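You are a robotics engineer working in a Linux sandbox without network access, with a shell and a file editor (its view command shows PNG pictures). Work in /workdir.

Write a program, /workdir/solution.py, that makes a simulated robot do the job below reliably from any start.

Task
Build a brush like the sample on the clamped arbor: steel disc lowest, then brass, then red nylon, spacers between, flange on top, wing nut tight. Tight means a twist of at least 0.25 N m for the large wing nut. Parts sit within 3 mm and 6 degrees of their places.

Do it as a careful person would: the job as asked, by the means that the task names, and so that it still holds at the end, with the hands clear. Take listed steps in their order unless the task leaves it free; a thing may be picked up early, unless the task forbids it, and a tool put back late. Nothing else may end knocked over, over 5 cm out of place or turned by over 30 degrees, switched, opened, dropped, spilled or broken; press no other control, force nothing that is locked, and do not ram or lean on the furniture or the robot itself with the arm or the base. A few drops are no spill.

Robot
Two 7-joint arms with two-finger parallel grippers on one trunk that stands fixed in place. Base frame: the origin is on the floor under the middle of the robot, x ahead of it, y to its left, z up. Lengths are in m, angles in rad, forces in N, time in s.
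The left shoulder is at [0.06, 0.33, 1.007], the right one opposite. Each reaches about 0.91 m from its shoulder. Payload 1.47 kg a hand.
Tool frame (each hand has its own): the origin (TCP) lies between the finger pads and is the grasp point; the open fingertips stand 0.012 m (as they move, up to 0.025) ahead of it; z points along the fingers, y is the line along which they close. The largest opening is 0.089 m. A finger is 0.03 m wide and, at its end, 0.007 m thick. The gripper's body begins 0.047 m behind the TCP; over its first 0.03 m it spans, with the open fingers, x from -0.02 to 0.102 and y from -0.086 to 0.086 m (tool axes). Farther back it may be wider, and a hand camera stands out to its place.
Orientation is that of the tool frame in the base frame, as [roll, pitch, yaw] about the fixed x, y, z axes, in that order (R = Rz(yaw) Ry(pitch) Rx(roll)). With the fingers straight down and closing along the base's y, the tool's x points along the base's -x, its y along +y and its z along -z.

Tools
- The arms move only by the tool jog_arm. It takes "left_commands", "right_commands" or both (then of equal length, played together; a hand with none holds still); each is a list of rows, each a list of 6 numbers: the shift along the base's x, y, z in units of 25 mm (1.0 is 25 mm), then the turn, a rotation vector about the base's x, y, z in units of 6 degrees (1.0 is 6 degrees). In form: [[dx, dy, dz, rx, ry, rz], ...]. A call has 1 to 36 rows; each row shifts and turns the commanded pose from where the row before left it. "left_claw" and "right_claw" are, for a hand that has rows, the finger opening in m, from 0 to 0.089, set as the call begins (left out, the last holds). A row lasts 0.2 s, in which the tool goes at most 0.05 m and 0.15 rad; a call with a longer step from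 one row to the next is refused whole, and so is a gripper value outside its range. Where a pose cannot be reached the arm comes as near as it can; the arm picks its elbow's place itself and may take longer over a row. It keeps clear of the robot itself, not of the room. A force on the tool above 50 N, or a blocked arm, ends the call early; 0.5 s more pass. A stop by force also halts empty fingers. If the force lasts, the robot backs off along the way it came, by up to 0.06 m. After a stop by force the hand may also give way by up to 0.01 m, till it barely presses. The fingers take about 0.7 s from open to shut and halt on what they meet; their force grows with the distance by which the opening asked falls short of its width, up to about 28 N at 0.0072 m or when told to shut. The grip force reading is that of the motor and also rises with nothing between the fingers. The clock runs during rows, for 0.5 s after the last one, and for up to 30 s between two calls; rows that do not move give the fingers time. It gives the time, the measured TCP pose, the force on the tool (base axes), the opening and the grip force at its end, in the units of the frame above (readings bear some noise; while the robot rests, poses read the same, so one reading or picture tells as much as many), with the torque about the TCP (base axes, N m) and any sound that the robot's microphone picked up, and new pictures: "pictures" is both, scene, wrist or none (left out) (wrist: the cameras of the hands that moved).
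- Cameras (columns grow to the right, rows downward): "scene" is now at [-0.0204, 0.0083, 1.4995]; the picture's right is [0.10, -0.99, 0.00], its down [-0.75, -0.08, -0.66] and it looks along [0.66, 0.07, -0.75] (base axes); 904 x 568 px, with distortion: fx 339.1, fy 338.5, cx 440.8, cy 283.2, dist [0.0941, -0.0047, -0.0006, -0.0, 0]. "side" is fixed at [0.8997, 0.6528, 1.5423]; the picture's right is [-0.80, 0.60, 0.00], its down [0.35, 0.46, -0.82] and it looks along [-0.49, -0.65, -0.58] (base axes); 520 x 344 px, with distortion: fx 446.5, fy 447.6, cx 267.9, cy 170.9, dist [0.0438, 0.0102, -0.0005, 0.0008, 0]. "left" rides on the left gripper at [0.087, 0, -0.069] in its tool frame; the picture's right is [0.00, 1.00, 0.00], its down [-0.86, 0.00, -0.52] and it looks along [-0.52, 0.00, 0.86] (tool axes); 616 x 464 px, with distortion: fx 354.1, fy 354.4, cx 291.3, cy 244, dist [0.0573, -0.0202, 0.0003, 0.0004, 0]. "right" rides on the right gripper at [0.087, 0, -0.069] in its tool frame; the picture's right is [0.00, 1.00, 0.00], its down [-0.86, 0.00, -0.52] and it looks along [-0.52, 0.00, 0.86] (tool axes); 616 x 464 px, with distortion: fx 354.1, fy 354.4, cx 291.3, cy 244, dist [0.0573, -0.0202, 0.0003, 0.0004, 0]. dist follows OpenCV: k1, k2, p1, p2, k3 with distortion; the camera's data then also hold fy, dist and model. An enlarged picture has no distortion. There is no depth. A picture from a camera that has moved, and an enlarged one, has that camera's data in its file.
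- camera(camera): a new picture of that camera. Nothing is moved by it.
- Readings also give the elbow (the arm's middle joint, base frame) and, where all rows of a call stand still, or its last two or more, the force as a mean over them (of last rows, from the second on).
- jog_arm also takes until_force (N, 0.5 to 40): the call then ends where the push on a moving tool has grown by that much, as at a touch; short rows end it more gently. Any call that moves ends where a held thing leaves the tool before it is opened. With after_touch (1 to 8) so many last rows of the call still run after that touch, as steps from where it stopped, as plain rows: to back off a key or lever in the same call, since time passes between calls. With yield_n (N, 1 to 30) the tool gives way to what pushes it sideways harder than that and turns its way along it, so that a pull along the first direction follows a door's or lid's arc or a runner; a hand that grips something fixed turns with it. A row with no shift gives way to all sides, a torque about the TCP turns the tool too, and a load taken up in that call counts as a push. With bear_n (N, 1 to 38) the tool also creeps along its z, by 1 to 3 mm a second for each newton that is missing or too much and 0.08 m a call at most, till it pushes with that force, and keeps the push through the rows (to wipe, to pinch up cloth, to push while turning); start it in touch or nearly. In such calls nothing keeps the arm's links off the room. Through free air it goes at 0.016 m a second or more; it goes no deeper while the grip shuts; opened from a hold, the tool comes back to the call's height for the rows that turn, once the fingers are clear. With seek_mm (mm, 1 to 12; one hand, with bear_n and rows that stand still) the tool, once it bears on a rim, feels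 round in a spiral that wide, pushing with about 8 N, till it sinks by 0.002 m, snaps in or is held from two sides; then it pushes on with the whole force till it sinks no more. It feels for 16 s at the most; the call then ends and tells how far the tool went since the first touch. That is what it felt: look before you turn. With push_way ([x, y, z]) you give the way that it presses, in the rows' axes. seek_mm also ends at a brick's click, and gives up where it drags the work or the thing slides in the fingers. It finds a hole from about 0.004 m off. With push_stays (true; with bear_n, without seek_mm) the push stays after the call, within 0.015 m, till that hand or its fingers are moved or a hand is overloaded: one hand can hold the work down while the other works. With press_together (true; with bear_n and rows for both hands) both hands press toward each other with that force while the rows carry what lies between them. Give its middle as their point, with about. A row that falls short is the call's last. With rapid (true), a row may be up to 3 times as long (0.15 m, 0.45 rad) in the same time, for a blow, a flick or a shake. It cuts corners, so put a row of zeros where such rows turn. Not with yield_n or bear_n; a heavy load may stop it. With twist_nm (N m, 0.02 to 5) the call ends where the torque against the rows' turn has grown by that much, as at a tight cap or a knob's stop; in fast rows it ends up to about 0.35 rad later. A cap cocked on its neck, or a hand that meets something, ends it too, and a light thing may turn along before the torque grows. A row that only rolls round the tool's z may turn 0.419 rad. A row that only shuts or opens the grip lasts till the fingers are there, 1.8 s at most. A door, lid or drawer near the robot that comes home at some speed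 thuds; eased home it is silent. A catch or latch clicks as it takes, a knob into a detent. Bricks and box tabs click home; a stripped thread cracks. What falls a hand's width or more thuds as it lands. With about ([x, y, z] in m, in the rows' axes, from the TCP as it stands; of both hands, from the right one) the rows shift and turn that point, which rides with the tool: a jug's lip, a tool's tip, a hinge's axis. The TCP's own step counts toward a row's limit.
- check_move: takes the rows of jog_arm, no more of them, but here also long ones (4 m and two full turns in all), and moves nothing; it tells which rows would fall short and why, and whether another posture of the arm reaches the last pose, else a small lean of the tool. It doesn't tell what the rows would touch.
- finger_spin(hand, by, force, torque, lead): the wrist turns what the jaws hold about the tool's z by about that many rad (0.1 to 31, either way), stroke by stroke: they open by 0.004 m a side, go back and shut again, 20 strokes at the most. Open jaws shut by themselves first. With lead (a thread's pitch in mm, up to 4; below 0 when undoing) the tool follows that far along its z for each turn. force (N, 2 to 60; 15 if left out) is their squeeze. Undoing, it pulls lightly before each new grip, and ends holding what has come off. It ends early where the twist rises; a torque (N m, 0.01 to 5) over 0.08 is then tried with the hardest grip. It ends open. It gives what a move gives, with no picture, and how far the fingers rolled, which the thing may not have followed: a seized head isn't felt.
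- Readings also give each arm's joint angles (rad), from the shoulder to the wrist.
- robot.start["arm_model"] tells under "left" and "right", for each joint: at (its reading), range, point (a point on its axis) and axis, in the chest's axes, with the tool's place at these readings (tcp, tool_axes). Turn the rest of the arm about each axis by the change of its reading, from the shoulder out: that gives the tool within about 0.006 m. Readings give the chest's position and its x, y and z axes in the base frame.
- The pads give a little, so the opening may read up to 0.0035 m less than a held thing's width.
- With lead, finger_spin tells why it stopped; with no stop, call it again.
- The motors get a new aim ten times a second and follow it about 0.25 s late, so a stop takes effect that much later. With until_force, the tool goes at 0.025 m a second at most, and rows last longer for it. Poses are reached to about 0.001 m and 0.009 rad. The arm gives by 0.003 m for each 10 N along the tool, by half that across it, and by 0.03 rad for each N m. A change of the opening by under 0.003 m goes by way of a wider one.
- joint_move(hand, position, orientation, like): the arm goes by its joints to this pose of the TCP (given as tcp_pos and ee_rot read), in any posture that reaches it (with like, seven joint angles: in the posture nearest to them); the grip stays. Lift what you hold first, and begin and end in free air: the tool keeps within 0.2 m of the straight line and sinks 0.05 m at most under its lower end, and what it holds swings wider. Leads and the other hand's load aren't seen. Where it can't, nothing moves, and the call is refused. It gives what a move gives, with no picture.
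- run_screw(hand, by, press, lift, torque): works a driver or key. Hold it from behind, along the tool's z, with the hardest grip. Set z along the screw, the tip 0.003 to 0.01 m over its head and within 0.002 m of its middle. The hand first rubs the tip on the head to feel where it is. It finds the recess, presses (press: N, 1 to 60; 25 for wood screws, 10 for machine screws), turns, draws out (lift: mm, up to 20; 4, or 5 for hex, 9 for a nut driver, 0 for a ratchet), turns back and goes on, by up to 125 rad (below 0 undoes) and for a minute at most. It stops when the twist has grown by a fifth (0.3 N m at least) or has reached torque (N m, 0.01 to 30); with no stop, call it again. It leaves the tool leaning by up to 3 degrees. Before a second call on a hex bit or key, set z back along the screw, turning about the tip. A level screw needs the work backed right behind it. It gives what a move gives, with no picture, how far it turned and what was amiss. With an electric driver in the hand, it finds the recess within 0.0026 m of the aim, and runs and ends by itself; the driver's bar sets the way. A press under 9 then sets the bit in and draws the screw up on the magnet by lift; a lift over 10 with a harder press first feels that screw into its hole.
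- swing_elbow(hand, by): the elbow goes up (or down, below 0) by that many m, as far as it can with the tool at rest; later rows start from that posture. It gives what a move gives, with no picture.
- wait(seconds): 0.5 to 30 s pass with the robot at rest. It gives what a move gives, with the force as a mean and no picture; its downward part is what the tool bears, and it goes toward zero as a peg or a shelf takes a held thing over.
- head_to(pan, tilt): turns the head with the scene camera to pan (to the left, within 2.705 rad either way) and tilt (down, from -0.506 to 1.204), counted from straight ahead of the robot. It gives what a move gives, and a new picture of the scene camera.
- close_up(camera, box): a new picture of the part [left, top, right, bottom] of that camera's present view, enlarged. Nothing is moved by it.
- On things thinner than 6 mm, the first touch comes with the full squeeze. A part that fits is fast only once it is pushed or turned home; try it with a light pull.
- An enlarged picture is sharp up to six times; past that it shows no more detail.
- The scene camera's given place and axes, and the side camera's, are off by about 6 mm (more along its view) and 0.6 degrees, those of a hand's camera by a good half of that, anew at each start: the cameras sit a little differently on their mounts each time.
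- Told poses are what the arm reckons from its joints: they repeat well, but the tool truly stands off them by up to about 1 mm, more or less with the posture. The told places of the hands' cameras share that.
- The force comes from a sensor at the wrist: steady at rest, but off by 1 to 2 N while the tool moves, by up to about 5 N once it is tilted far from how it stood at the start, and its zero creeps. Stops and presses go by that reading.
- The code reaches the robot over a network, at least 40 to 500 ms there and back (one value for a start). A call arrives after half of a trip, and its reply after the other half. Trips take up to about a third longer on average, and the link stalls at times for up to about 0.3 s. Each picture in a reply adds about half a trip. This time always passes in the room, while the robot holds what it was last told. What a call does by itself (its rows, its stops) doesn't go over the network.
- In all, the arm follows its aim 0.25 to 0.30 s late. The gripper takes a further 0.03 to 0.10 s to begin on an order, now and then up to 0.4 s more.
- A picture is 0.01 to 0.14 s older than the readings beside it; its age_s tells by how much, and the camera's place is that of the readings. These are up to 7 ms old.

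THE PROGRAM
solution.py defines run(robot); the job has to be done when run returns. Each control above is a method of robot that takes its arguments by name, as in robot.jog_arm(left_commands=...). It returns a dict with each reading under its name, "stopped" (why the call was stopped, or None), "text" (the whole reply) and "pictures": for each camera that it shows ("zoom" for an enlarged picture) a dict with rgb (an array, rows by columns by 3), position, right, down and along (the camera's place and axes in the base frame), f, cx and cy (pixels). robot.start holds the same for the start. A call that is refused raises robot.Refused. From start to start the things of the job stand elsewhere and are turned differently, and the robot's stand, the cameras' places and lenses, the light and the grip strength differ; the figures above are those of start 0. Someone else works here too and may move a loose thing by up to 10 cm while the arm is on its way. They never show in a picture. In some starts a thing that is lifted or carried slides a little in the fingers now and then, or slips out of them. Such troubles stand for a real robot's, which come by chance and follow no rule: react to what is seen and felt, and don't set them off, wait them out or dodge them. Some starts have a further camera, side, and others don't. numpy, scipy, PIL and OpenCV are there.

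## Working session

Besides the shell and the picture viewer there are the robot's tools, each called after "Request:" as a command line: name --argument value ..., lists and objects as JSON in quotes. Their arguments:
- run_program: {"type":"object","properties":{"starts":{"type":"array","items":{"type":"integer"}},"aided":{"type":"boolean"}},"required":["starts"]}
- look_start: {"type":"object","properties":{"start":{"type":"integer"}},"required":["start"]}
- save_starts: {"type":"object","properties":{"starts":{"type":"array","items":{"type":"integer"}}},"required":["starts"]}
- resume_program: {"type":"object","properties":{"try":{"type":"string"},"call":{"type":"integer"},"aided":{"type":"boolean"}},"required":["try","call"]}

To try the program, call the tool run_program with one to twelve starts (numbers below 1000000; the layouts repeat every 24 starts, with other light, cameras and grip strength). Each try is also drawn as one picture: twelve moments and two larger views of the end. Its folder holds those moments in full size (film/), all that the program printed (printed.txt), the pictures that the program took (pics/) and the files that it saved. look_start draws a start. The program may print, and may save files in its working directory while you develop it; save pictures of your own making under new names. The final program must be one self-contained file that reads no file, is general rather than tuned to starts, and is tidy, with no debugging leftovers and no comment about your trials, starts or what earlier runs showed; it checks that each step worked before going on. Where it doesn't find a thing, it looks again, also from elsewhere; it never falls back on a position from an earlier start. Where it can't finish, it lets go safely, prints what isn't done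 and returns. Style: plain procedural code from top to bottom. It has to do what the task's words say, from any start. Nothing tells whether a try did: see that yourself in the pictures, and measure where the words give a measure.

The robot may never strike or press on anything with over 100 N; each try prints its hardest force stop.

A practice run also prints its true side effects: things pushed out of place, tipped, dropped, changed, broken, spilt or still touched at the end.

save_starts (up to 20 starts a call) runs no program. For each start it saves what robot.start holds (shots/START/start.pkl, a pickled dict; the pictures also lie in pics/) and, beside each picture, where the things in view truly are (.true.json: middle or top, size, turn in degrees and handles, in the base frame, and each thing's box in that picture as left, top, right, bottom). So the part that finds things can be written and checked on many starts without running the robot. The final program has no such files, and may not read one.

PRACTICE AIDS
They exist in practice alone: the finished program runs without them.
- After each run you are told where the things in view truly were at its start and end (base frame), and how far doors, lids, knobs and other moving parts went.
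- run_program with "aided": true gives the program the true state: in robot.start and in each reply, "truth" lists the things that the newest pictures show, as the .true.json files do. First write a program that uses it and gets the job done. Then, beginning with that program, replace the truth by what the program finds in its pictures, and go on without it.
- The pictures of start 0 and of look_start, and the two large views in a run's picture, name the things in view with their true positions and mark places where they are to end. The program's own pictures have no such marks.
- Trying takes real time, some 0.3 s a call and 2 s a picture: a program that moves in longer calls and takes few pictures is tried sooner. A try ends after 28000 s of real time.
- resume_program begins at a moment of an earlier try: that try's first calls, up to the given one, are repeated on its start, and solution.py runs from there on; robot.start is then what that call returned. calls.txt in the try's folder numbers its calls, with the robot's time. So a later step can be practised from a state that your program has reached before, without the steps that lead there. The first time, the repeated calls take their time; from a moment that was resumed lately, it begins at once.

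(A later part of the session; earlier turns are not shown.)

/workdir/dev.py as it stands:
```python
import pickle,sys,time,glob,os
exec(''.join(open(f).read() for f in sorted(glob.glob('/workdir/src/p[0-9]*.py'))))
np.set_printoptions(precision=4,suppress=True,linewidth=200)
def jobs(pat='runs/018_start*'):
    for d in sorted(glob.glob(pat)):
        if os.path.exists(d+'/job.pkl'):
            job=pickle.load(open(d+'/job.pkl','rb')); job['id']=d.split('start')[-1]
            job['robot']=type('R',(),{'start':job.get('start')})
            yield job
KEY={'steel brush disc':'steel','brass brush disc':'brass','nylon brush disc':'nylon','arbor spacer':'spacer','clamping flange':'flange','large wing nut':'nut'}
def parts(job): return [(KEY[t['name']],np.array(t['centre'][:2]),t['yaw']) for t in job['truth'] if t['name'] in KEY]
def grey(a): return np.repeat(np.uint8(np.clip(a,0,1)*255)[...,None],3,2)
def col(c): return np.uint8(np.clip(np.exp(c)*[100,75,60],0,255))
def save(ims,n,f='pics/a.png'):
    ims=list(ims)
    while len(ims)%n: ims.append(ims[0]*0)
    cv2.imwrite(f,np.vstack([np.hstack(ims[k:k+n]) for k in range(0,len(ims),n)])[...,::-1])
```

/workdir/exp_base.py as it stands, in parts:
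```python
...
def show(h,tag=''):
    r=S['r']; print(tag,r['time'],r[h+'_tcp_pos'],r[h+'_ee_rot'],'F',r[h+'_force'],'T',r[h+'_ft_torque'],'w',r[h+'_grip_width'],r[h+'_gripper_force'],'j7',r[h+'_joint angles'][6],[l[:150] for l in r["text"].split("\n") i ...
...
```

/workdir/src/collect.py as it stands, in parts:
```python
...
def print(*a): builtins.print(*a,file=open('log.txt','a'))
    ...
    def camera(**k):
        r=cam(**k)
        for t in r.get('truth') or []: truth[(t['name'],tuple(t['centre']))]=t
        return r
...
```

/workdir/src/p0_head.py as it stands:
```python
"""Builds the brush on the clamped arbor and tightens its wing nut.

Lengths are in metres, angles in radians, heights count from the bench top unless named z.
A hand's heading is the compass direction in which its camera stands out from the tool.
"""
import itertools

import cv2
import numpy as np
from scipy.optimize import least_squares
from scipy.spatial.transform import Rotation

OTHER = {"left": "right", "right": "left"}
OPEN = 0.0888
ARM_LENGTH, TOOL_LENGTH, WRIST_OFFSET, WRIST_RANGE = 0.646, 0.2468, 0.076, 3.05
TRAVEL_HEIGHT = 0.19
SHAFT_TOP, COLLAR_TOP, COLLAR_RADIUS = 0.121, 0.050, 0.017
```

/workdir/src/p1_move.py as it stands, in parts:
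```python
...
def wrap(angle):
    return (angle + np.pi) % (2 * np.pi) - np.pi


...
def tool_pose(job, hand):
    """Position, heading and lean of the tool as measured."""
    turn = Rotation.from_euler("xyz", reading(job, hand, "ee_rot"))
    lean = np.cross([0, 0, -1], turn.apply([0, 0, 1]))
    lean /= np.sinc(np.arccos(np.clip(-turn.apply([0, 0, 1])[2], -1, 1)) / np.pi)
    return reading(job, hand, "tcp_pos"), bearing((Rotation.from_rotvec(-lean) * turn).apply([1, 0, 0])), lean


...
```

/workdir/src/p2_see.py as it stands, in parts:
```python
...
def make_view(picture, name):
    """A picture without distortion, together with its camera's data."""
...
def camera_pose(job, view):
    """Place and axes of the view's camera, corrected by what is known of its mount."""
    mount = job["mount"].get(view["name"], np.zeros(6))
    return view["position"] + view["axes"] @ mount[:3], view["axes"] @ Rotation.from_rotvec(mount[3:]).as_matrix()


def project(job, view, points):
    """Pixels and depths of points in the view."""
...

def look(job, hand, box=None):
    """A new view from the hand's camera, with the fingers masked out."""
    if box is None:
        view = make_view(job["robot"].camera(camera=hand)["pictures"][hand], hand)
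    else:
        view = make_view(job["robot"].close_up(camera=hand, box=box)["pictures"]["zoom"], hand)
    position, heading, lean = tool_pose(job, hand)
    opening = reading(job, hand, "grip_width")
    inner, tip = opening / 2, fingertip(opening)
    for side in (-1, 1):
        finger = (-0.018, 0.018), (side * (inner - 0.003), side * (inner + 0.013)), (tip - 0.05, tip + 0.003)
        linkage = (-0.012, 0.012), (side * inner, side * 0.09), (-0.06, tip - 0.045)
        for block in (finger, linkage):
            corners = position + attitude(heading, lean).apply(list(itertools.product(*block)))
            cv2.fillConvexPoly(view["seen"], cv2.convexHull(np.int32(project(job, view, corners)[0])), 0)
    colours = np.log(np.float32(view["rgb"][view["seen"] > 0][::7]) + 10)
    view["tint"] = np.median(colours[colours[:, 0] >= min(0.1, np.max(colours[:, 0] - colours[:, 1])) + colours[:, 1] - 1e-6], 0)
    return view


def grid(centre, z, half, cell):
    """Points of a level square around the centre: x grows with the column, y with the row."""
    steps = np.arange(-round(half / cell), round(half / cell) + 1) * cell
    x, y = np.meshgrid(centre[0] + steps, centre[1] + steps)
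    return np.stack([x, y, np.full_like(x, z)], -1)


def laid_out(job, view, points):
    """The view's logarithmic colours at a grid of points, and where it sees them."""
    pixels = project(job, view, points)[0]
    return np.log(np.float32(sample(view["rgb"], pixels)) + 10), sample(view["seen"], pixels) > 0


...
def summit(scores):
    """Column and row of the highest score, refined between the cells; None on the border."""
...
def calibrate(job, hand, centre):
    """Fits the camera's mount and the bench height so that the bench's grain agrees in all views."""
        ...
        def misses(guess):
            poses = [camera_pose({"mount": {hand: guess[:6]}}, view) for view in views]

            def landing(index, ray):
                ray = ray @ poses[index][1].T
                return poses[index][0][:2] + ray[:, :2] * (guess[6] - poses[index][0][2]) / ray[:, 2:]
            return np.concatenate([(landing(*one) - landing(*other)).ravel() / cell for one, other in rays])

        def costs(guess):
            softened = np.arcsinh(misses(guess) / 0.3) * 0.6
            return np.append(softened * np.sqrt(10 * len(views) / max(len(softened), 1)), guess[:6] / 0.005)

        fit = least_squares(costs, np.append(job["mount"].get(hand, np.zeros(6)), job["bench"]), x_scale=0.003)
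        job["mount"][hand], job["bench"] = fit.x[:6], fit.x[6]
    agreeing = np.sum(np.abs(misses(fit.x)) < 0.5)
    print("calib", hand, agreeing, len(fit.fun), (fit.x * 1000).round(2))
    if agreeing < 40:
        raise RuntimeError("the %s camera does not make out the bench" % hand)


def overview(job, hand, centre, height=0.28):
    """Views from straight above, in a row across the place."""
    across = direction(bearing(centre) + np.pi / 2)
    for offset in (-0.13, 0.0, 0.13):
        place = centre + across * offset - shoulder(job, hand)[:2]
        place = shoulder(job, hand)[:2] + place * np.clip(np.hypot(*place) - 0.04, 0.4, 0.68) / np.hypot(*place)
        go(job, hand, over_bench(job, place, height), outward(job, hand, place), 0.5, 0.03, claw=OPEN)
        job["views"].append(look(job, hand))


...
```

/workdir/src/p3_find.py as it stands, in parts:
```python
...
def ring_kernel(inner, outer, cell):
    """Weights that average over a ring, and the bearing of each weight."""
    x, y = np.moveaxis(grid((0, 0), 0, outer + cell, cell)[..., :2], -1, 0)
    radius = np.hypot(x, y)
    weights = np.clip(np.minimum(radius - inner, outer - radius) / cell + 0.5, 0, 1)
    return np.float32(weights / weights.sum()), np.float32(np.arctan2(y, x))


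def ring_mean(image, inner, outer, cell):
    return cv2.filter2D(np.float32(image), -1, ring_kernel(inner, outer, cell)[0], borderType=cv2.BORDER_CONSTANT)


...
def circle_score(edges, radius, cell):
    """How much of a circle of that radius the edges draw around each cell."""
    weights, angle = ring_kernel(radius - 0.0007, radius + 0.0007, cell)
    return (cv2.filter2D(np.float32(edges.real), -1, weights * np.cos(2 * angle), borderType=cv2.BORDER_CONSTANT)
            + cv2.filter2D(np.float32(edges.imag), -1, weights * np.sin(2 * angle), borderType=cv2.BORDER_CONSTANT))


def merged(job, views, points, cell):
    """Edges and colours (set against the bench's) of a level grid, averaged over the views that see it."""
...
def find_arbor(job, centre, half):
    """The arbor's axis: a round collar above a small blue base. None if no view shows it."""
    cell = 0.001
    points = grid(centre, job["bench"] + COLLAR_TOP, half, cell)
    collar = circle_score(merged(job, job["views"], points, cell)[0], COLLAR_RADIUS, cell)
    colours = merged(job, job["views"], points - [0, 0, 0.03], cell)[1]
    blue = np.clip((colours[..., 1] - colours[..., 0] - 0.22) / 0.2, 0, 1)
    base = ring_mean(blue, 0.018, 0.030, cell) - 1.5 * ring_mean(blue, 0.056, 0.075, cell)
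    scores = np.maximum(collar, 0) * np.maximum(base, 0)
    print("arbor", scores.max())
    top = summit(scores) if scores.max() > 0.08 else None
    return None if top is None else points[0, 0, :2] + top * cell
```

```bash
cd /workdir/src && cat >> p0_head.py <<'EOF'

# Kind: (width across the grip, height of the face around the bore).
PARTS = {"steel": (0.052, 0.010), "brass": (0.052, 0.010), "nylon": (0.052, 0.010),
         "spacer": (0.022, 0.009), "flange": (0.034, 0.008), "nut": (0.019, 0.010)}
STACK = ["steel", "spacer", "brass", "spacer", "nylon", "flange"]
BORE_RADIUS = 0.0054
EOF
cat >> p3_find.py <<'EOF'


def rim_scores(edges, colours, cell):
    """For each kind of part, how well its rim and its colour fit around each cell."""
    red, blue = np.moveaxis(np.diff(ring_mean(colours, 0.015, 0.023, cell)), -1, 0) * [[[-1]], [[1]]]
    disc = circle_score(edges, 0.025, cell) * 1.4
    scores = {"nylon": disc * (red > 0.2), "brass": disc * (blue < -0.2), "steel": disc * (red < -0.12)}
    for kind in ("spacer", "flange", "nut"):
        scores[kind] = circle_score(edges, PARTS[kind][0] / 2, cell)
    return scores


def find_parts(job, views, centre, half):
    """The loose parts that lie flat around the centre, as (kind, place), the plainest first."""
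    cell = 0.0007
    points = grid(centre, job["bench"] + 0.009, half, cell)
    edges, colours, count = merged(job, views, points, cell)
    rims = rim_scores(edges, colours, cell)
    best = np.max(list(rims.values()), 0)
    hub = ring_mean(colours, 0.007, 0.009, cell)
    hollow = hub.mean(2) > ring_mean(colours, 0, 0.004, cell).mean(2)
    colourless = np.abs(hub[..., 1] - hub[..., 0] - 0.22) < 0.14
    scores = np.clip(circle_score(edges, BORE_RADIUS, cell), 0, 1) * np.clip(best, 0, 1) * colourless * hollow
    found = []
    while scores.max() > 0.05:
        row, column = np.unravel_index(scores.argmax(), scores.shape)
        found.append((max(rims, key=lambda kind: rims[kind][row, column]), points[row, column, :2], scores.max(),
                      rims['nut'][row, column], rims['spacer'][row, column], hub[row,column].mean()))
        cv2.circle(scores, (int(column), int(row)), int(0.016 / cell), 0, -1)
    return found
EOF
cd .. && cat > t3.py <<'EOF'
from dev import *
for mode in('all','single'):
    good={};bad=[];wrong=[]
    for job in jobs():
        P=parts(job)
        for vs in ([job['views']] if mode=='all' else [[v] for v in job['views']]):
            t=time.time(); F=find_parts(job,vs,job['arbor'],.36); t=time.time()-t
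            for k,p,y in P:
                vis=any(laid_out(job,v,grid(p,job['bench']+.009,PARTS[k][0]/2,.002))[1].all() for v in vs)
                m=[f for f in F if np.linalg.norm(f[1]-p)<.005]
                if vis: good.setdefault(k,[]).append((m[0][2],np.linalg.norm(m[0][1]-p)*1000,m[0][3]-m[0][4]) if m else (0,0,0))
                if m and m[0][0]!=k: wrong.append((job['id'],k,m[0][0],np.round(m[0][2:],2),vis))
            for f in F:
                if min(np.linalg.norm(f[1]-p) for k,p,y in P)>=.005: bad.append((round(float(f[2]),2),job['id'],f[0],(f[1]-job['arbor']).round(3)))
    print(mode,t)
    for k in good: print(k,len(good[k]),*np.percentile(good[k],[0,5,20,50,95,100],0).T.round(2))
    print('wrong',*wrong,sep='\n'); print('false',len(bad),*sorted(bad,key=lambda b:-b[0])[:14],sep='\n')
EOF
python3 t3.py
```

```text
all 1.9878604412078857
steel 12 [0.61 0.61 0.63 0.66 0.74 0.77] [0.31 0.33 0.63 1.01 1.87 2.03] [-0.14 -0.14 -0.12 -0.07 -0.04 -0.04]
spacer 24 [0.69 0.72 0.74 0.78 0.86 0.88] [0.2  0.3  0.86 1.23 2.25 2.68] [-0.44 -0.44 -0.42 -0.4  -0.33 -0.28]
brass 12 [0.7  0.72 0.77 0.78 0.84 0.84] [0.29 0.36 0.64 1.27 2.24 2.32] [-0.21 -0.21 -0.2  -0.18 -0.15 -0.15]
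nylon 12 [0.71 0.72 0.74 0.77 0.85 0.86] [0.25 0.33 0.59 1.34 2.03 2.04] [-0.19 -0.18 -0.16 -0.14 -0.12 -0.11]
flange 12 [0.72 0.73 0.75 0.77 0.82 0.84] [0.16 0.23 0.65 1.09 2.38 2.44] [0.   0.   0.   0.   0.01 0.01]
nut 12 [0.35 0.41 0.56 0.59 0.78 0.8 ] [0.03 0.07 0.69 1.05 2.34 2.7 ] [0.2  0.21 0.25 0.33 0.43 0.44]
wrong
false
25
(0.22, '136', 'nut', array([0.327, 0.253]))
(0.16, '132', 'nut', array([0.292, 0.304]))
(0.13, '121', 'nut', array([0.276, 0.29 ]))
(0.13, '134', 'nut', array([0.33, 0.26]))
(0.1, '139', 'steel', array([-0.07 , -0.335]))
(0.1, '141', 'nut', array([0.281, 0.295]))
(0.09, '121', 'nut', array([ 0.253, -0.07 ]))
(0.09, '138', 'nut', array([ 0.301, -0.01 ]))
(0.08, '132', 'spacer', array([ 0.356, -0.052]))
(0.07, '132', 'nut', array([ 0.256, -0.066]))
(0.07, '134', 'spacer', array([0.261, 0.015]))
(0.07, '138', 'steel', array([-0.01 , -0.337]))
(0.07, '141', 'spacer', array([0.26 , 0.016]))
(0.06, '132', 'spacer', array([0.298, 0.289]))
single 0.8469011783599854
steel 80 [0.43 0.59 0.66 0.7  0.82 0.88] [0.2  0.3  0.7  1.29 2.69 3.86] [-0.21 -0.16 -0.14 -0.09 -0.02 -0.01]
spacer 126 [0.18 0.76 0.81 0.85 0.91 0.93] [0.28 0.31 0.74 1.18 2.45 3.66] [-0.51 -0.48 -0.45 -0.4  -0.34 -0.23]
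nylon 76 [0.46 0.63 0.75 0.84 0.92 0.96] [0.25 0.44 0.74 1.27 2.41 2.97] [-0.23 -0.21 -0.18 -0.15 -0.08 -0.06]
flange 87 [0.61 0.73 0.83 0.88 0.91 0.94] [0.13 0.35 0.57 1.4  2.44 3.39] [-0.   -0.   -0.    0.    0.01  0.09]
nut 61 [0.27 0.45 0.57 0.75 0.85 0.87] [0.03 0.03 0.68 0.82 2.7  2.7 ] [0.1  0.14 0.21 0.34 0.48 0.62]
brass 36 [0.64 0.7  0.74 0.86 0.96 0.98] [0.42 0.48 0.68 1.29 2.55 2.71] [-0.26 -0.23 -0.21 -0.19 -0.13 -0.12]
wrong
false
302
(0.37, '138', 'spacer', array([0.286, 0.256]))
(0.3, '121', 'spacer', array([0.28, 0.26]))
(0.29, '121', 'nut', array([0.312, 0.248]))
(0.22, '121', 'nut', array([0.276, 0.29 ]))
(0.22, '136', 'nut', array([0.327, 0.253]))
(0.21, '130', 'nut', array([0.176, 0.195]))
(0.19, '121', 'flange', array([-0.003,  0.003]))
(0.19, '123', 'flange', array([-0.003, -0.005]))
(0.18, '138', 'nut', array([0.262, 0.01 ]))
(0.17, '130', 'flange', array([-0.005,  0.006]))
(0.17, '142', 'nut', array([0.26 , 0.013]))
(0.16, '127', 'flange', array([0.003, 0.005]))
(0.16, '130', 'flange', array([ 0.005, -0.007]))
(0.16, '132', 'nut', array([0.292, 0.304]))
```

```bash
cd /workdir/src && cat > p0_head.py <<'EOF'
"""Builds the brush on the clamped arbor and tightens its wing nut.

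Lengths are in metres and angles in radians. A height counts from the bench top, a z from the floor.
A hand's heading is the direction, seen from above, in which its camera stands out from the tool.
A step that goes wrong raises RuntimeError; it is then tried anew from a fresh look.
"""
import itertools

import cv2
import numpy as np
from scipy.optimize import least_squares
from scipy.spatial.transform import Rotation

OTHER = {"left": "right", "right": "left"}
OPEN = 0.0888
ARM_LENGTH, TOOL_LENGTH, WRIST_OFFSET = 0.646, 0.2468, 0.076
TRAVEL_HEIGHT = 0.19

SHAFT_TOP, COLLAR_TOP, COLLAR_RADIUS, BORE_RADIUS = 0.121, 0.050, 0.017, 0.0054
STACK = ["steel", "spacer", "brass", "spacer", "nylon", "flange", "nut"]
DISC = {"width": 0.052, "thickness": 0.010, "circles": [0.0135, 0.025], "opening": 0.066}
PARTS = {"steel": DISC, "brass": DISC, "nylon": DISC,
         "spacer": {"width": 0.022, "thickness": 0.009, "circles": [0.011], "opening": 0.036},
         "flange": {"width": 0.034, "thickness": 0.008, "circles": [0.017], "opening": 0.048},
         "nut": {"width": 0.019, "thickness": 0.010, "circles": [0.0093], "opening": 0.044}}
THREAD_PITCH = 0.0015
FINAL_TWIST = 0.45
EOF
python3 - <<'EOF'
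s=open('p2_see.py').read()
a=s.index('def look(job'); b=s.index('    position, heading, lean = tool_pose(job, hand)')
s=s[:a]+'''def look(job, hand):
    """A new view from the hand's camera, with the fingers masked out and the bench's usual colour noted."""
    view = make_view(job["robot"].camera(camera=hand)["pictures"][hand], hand)
'''+s[b:]
a=s.index('    view["tint"] = np.median'); b=s.index('    return view\n\n\ndef grid')
s=s[:a]+'''    warmth = colours[:, 0] - colours[:, 1]
    view["tint"] = np.median(colours[warmth >= min(0.1, warmth.max())], 0)
'''+s[b:]
s=s[:s.index('\n\ndef overview')]
s=s.replace('''    print("calib", hand, agreeing, len(fit.fun), (fit.x * 1000).round(2))\n''','')
s=s.replace('''    agreeing = np.sum(np.abs(misses(fit.x)) < 0.5)
    if agreeing < 40:''','''    if np.sum(np.abs(misses(fit.x)) < 0.5) < 40:''')
open('p2_see.py','w').write(s)

s=open('p3_find.py').read()
s=s[:s.index('def rim_scores')]
s=s.replace('    print("arbor", scores.max())\n','').replace('scores.max() > 0.08','scores.max() > 0.15')
s+='''def find_circles(job, views, centre, height, radii, reach):
    """The common middle of circles at that height within reach of the centre, and how plainly they show."""
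    cell = 0.0003
    points = grid(centre, job["bench"] + height, max(radii) + reach + 0.003, cell)
    edges = merged(job, views, points, cell)[0]
    scores = np.mean([circle_score(edges, radius, cell) for radius in radii], 0)
    scores[np.linalg.norm(points[..., :2] - centre[:2], axis=2) > reach] = -1
    return points[0, 0, :2] + summit(scores) * cell, scores.max()


def find_parts(job, view):
    """The loose parts that the view shows lying flat near the arbor, as (kind, place)."""
    cell = 0.0007
    points = grid(view["position"], job["bench"] + 0.009, 0.3, cell)
    edges, colours, _ = merged(job, [view], points, cell)
    bristles, hub = ring_mean(colours, 0.015, 0.023, cell), ring_mean(colours, 0.007, 0.009, cell)
    red, yellow = bristles[..., 0] - bristles[..., 1], bristles[..., 1] - bristles[..., 2]
    rims = {kind: circle_score(edges, PARTS[kind]["circles"][-1], cell) for kind in ("spacer", "flange", "nut")}
    disc = 1.4 * circle_score(edges, DISC["circles"][-1], cell)
    rims.update(nylon=disc * (red > 0.2), brass=disc * (yellow > 0.2), steel=disc * (red < -0.12))
    hollow = hub.mean(2) > ring_mean(colours, 0, 0.004, cell).mean(2)
    colourless = np.abs(hub[..., 1] - hub[..., 0] - 0.22) < 0.14
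    from_arbor = np.linalg.norm(points[..., :2] - job["arbor"], axis=2)
    scores = np.clip(circle_score(edges, BORE_RADIUS, cell), 0, 1) * np.clip(np.max(list(rims.values()), 0), 0, 1)
    scores *= hollow & colourless & (from_arbor > 0.035) & (from_arbor < 0.365)
    found = []
    while scores.max() > 0.25:
        row, column = np.unravel_index(scores.argmax(), scores.shape)
        found.append((max(rims, key=lambda kind: rims[kind][row, column]), points[row, column, :2]))
        cv2.circle(scores, (int(column), int(row)), int(0.016 / cell), 0, -1)
    return found


def note_parts(job, view):
    """Brings the list of loose parts up to date with the view; returns those that it shows."""
    found = find_parts(job, view)
    job["parts"] = found + [(kind, place) for kind, place in job["parts"]
                            if not laid_out(job, view, grid(place, job["bench"], 0.02, 0.01))[1].all()
                            and all(np.linalg.norm(place - other) > 0.02 for _, other in found)]
    return found


def wing_bearing(job, views, place):
    """The direction of the nut's wings: where the most grey metal stands out from the hub."""
    cell, greyness = 0.0005, 0
    for view in views:
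        colours = merged(job, [view], grid(place, job["bench"] + 0.016, 0.03, cell), cell)[1]
        greyness = greyness + np.clip((colours[..., 2] - colours[..., 0]) / 0.3, 0, 1)
    weights, angle = ring_kernel(0.014, 0.0295 - cell, cell)
    weights = weights * (np.hypot(*np.moveaxis(grid((0, 0), 0, 0.0295, cell)[..., :2], -1, 0)) < 0.022)
    greyness = greyness[1:-1, 1:-1]
    return max(np.arange(0, np.pi, 0.03), key=lambda wings: np.sum(greyness * weights * np.cos(angle - wings) ** 40))


def find_sample(job, centre):
    """The place of the sample brush, known by its red disc high above the bench; None if it is not near."""
    cell = 0.002
    points = grid(centre, job["bench"] + 0.095, 0.3, cell)
    colours = merged(job, job["views"], points, cell)[1]
    red = np.clip((colours[..., 0] - colours[..., 1] - 0.1) / 0.3, 0, 1)
    scores = ring_mean(red, 0.019, 0.025, cell) - 0.5 * ring_mean(red, 0.030, 0.036, cell)
    scores *= np.linalg.norm(points[..., :2] - job["arbor"], axis=2) > 0.06
    return points.reshape(-1, 3)[scores.argmax(), :2] if scores.max() > 0.3 else None


def clutter(job, views, points, cell):
    """Which cells of a grid on the bench show something other than bare bench."""
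    edges, colours, count = merged(job, views, points, cell)
    tint = np.diff(cv2.GaussianBlur(np.float32(colours), (0, 0), 0.0015 / cell), axis=2)
    odd = (np.abs(tint[..., 0]) > 0.15) | (tint[..., 1] < -0.3) | (np.abs(edges) > 0.4)
    _, labels, sizes, _ = cv2.connectedComponentsWithStats(np.uint8(odd))
    return odd & (sizes[labels, cv2.CC_STAT_AREA] * cell ** 2 > 6e-5), count > 0
'''
open('p3_find.py','w').write(s)
EOF
cd .. && cat > t4.py <<'EOF'
from dev import *
ims=[]
for job in jobs():
    P=parts(job); job['arbor']=find_arbor(job,job['arbor'],.08)
    sm=[t['centre'][:2] for t in job['truth'] if 'sample' in t['name']][0]
    k,p,y=[q for q in P if q[0]=='nut'][0]
    s=find_sample(job,p)
    w=[int(np.degrees(wrap(2*(wing_bearing(job,[v],p)-np.radians(y)))/2)) for v in job['views'] if laid_out(job,v,grid(p,job['bench'],.03,.002))[1].all()]
    c,sc=find_circles(job,job['views'][3:],job['arbor'],.05,[.017],.005)
    c2,sc2=find_circles(job,job['views'][3:],job['arbor'],.121,[.0048],.005)
    print(job['id'],None if s is None else ((s-sm)*1000).round(),w,c,round(sc,2),((c2-c)*1000).round(1),round(sc2,2),end=' ')
    j2=dict(job,views=job['views'][3:],mount={},bench=.857); calibrate(j2,job['views'][0]['name'],job['arbor']); print(round(j2['bench'],4),find_circles(j2,j2['views'],job['arbor'],.05,[.017],.005)[0])
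    pts=grid(job['arbor'],job['bench']+.008,.25,.001)
    o,seen=clutter(job,[job['views'][3]],pts,.001); im=col(merged(job,[job['views'][3]],pts,.001)[1]); im[o,1]=255; ims.append(im[:,70:-50])
save(ims,6)
EOF
python3 t4.py
```

```text
120 [ 3. 11.] [0, -1, -2, -16, -14, 10] [ 0.5939 -0.0596] 0.68 [ 0.2 -0.1] 0.54 0.8589 [ 0.5938 -0.0596]
121 [-0.  5.] [0, 0, 0, 6, 4, 0] [ 0.644  -0.0099] 0.67 [ 0.1 -0.3] 0.57 0.8636 [ 0.6437 -0.0096]
123 [ 0. -1.] [0, 4] [ 0.6448 -0.1102] 0.67 [ 0.1 -0.2] 0.45 0.8601 [ 0.6448 -0.1118]
127 [0. 2.] [0, 0, 0, 0] [ 0.5958 -0.011 ] 0.66 [-0.2 -0.1] 0.39 0.852 [ 0.5958 -0.011 ]
130 [-1.  1.] [1, 3, 7] [0.4631 0.4482] 0.67 [ 0.3 -0.6] 0.43 0.8667 [0.4624 0.4477]
132 [ 1. -1.] [0, -1, -1] [0.5958 0.0904] 0.68 [-0.1 -0.1] 0.46 0.8645 [0.5954 0.0916]
134 [1. 2.] [0, 0, -12] [0.4943 0.0905] 0.69 [ 0.2 -0.3] 0.52 0.8534 [0.4942 0.0904]
136 [1. 2.] [1, 1] [ 0.4953 -0.0599] 0.67 [-0.1  0.2] 0.5 0.8652 [ 0.4966 -0.0612]
138 [-1.  1.] [0, 0, 0, 0, 0, 0, 0, 0] [0.6946 0.09  ] 0.66 [-0.1 -0.2] 0.47 0.8679 [0.6933 0.0907]
139 [1. 3.] [0, 0, 0, -1] [0.5451 0.0909] 0.67 [ 0.3 -0.4] 0.56 0.8662 [0.5448 0.0914]
141 [1. 0.] [-5, -2, -2, -2] [ 0.5964 -0.0089] 0.67 [-0.5 -0.2] 0.44 0.8592 [ 0.5962 -0.0089]
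142 [3. 5.] [0, 4] [ 0.6443 -0.1109] 0.7 [ 0.1 -0.3] 0.53 0.8602 [ 0.6436 -0.1113]
```

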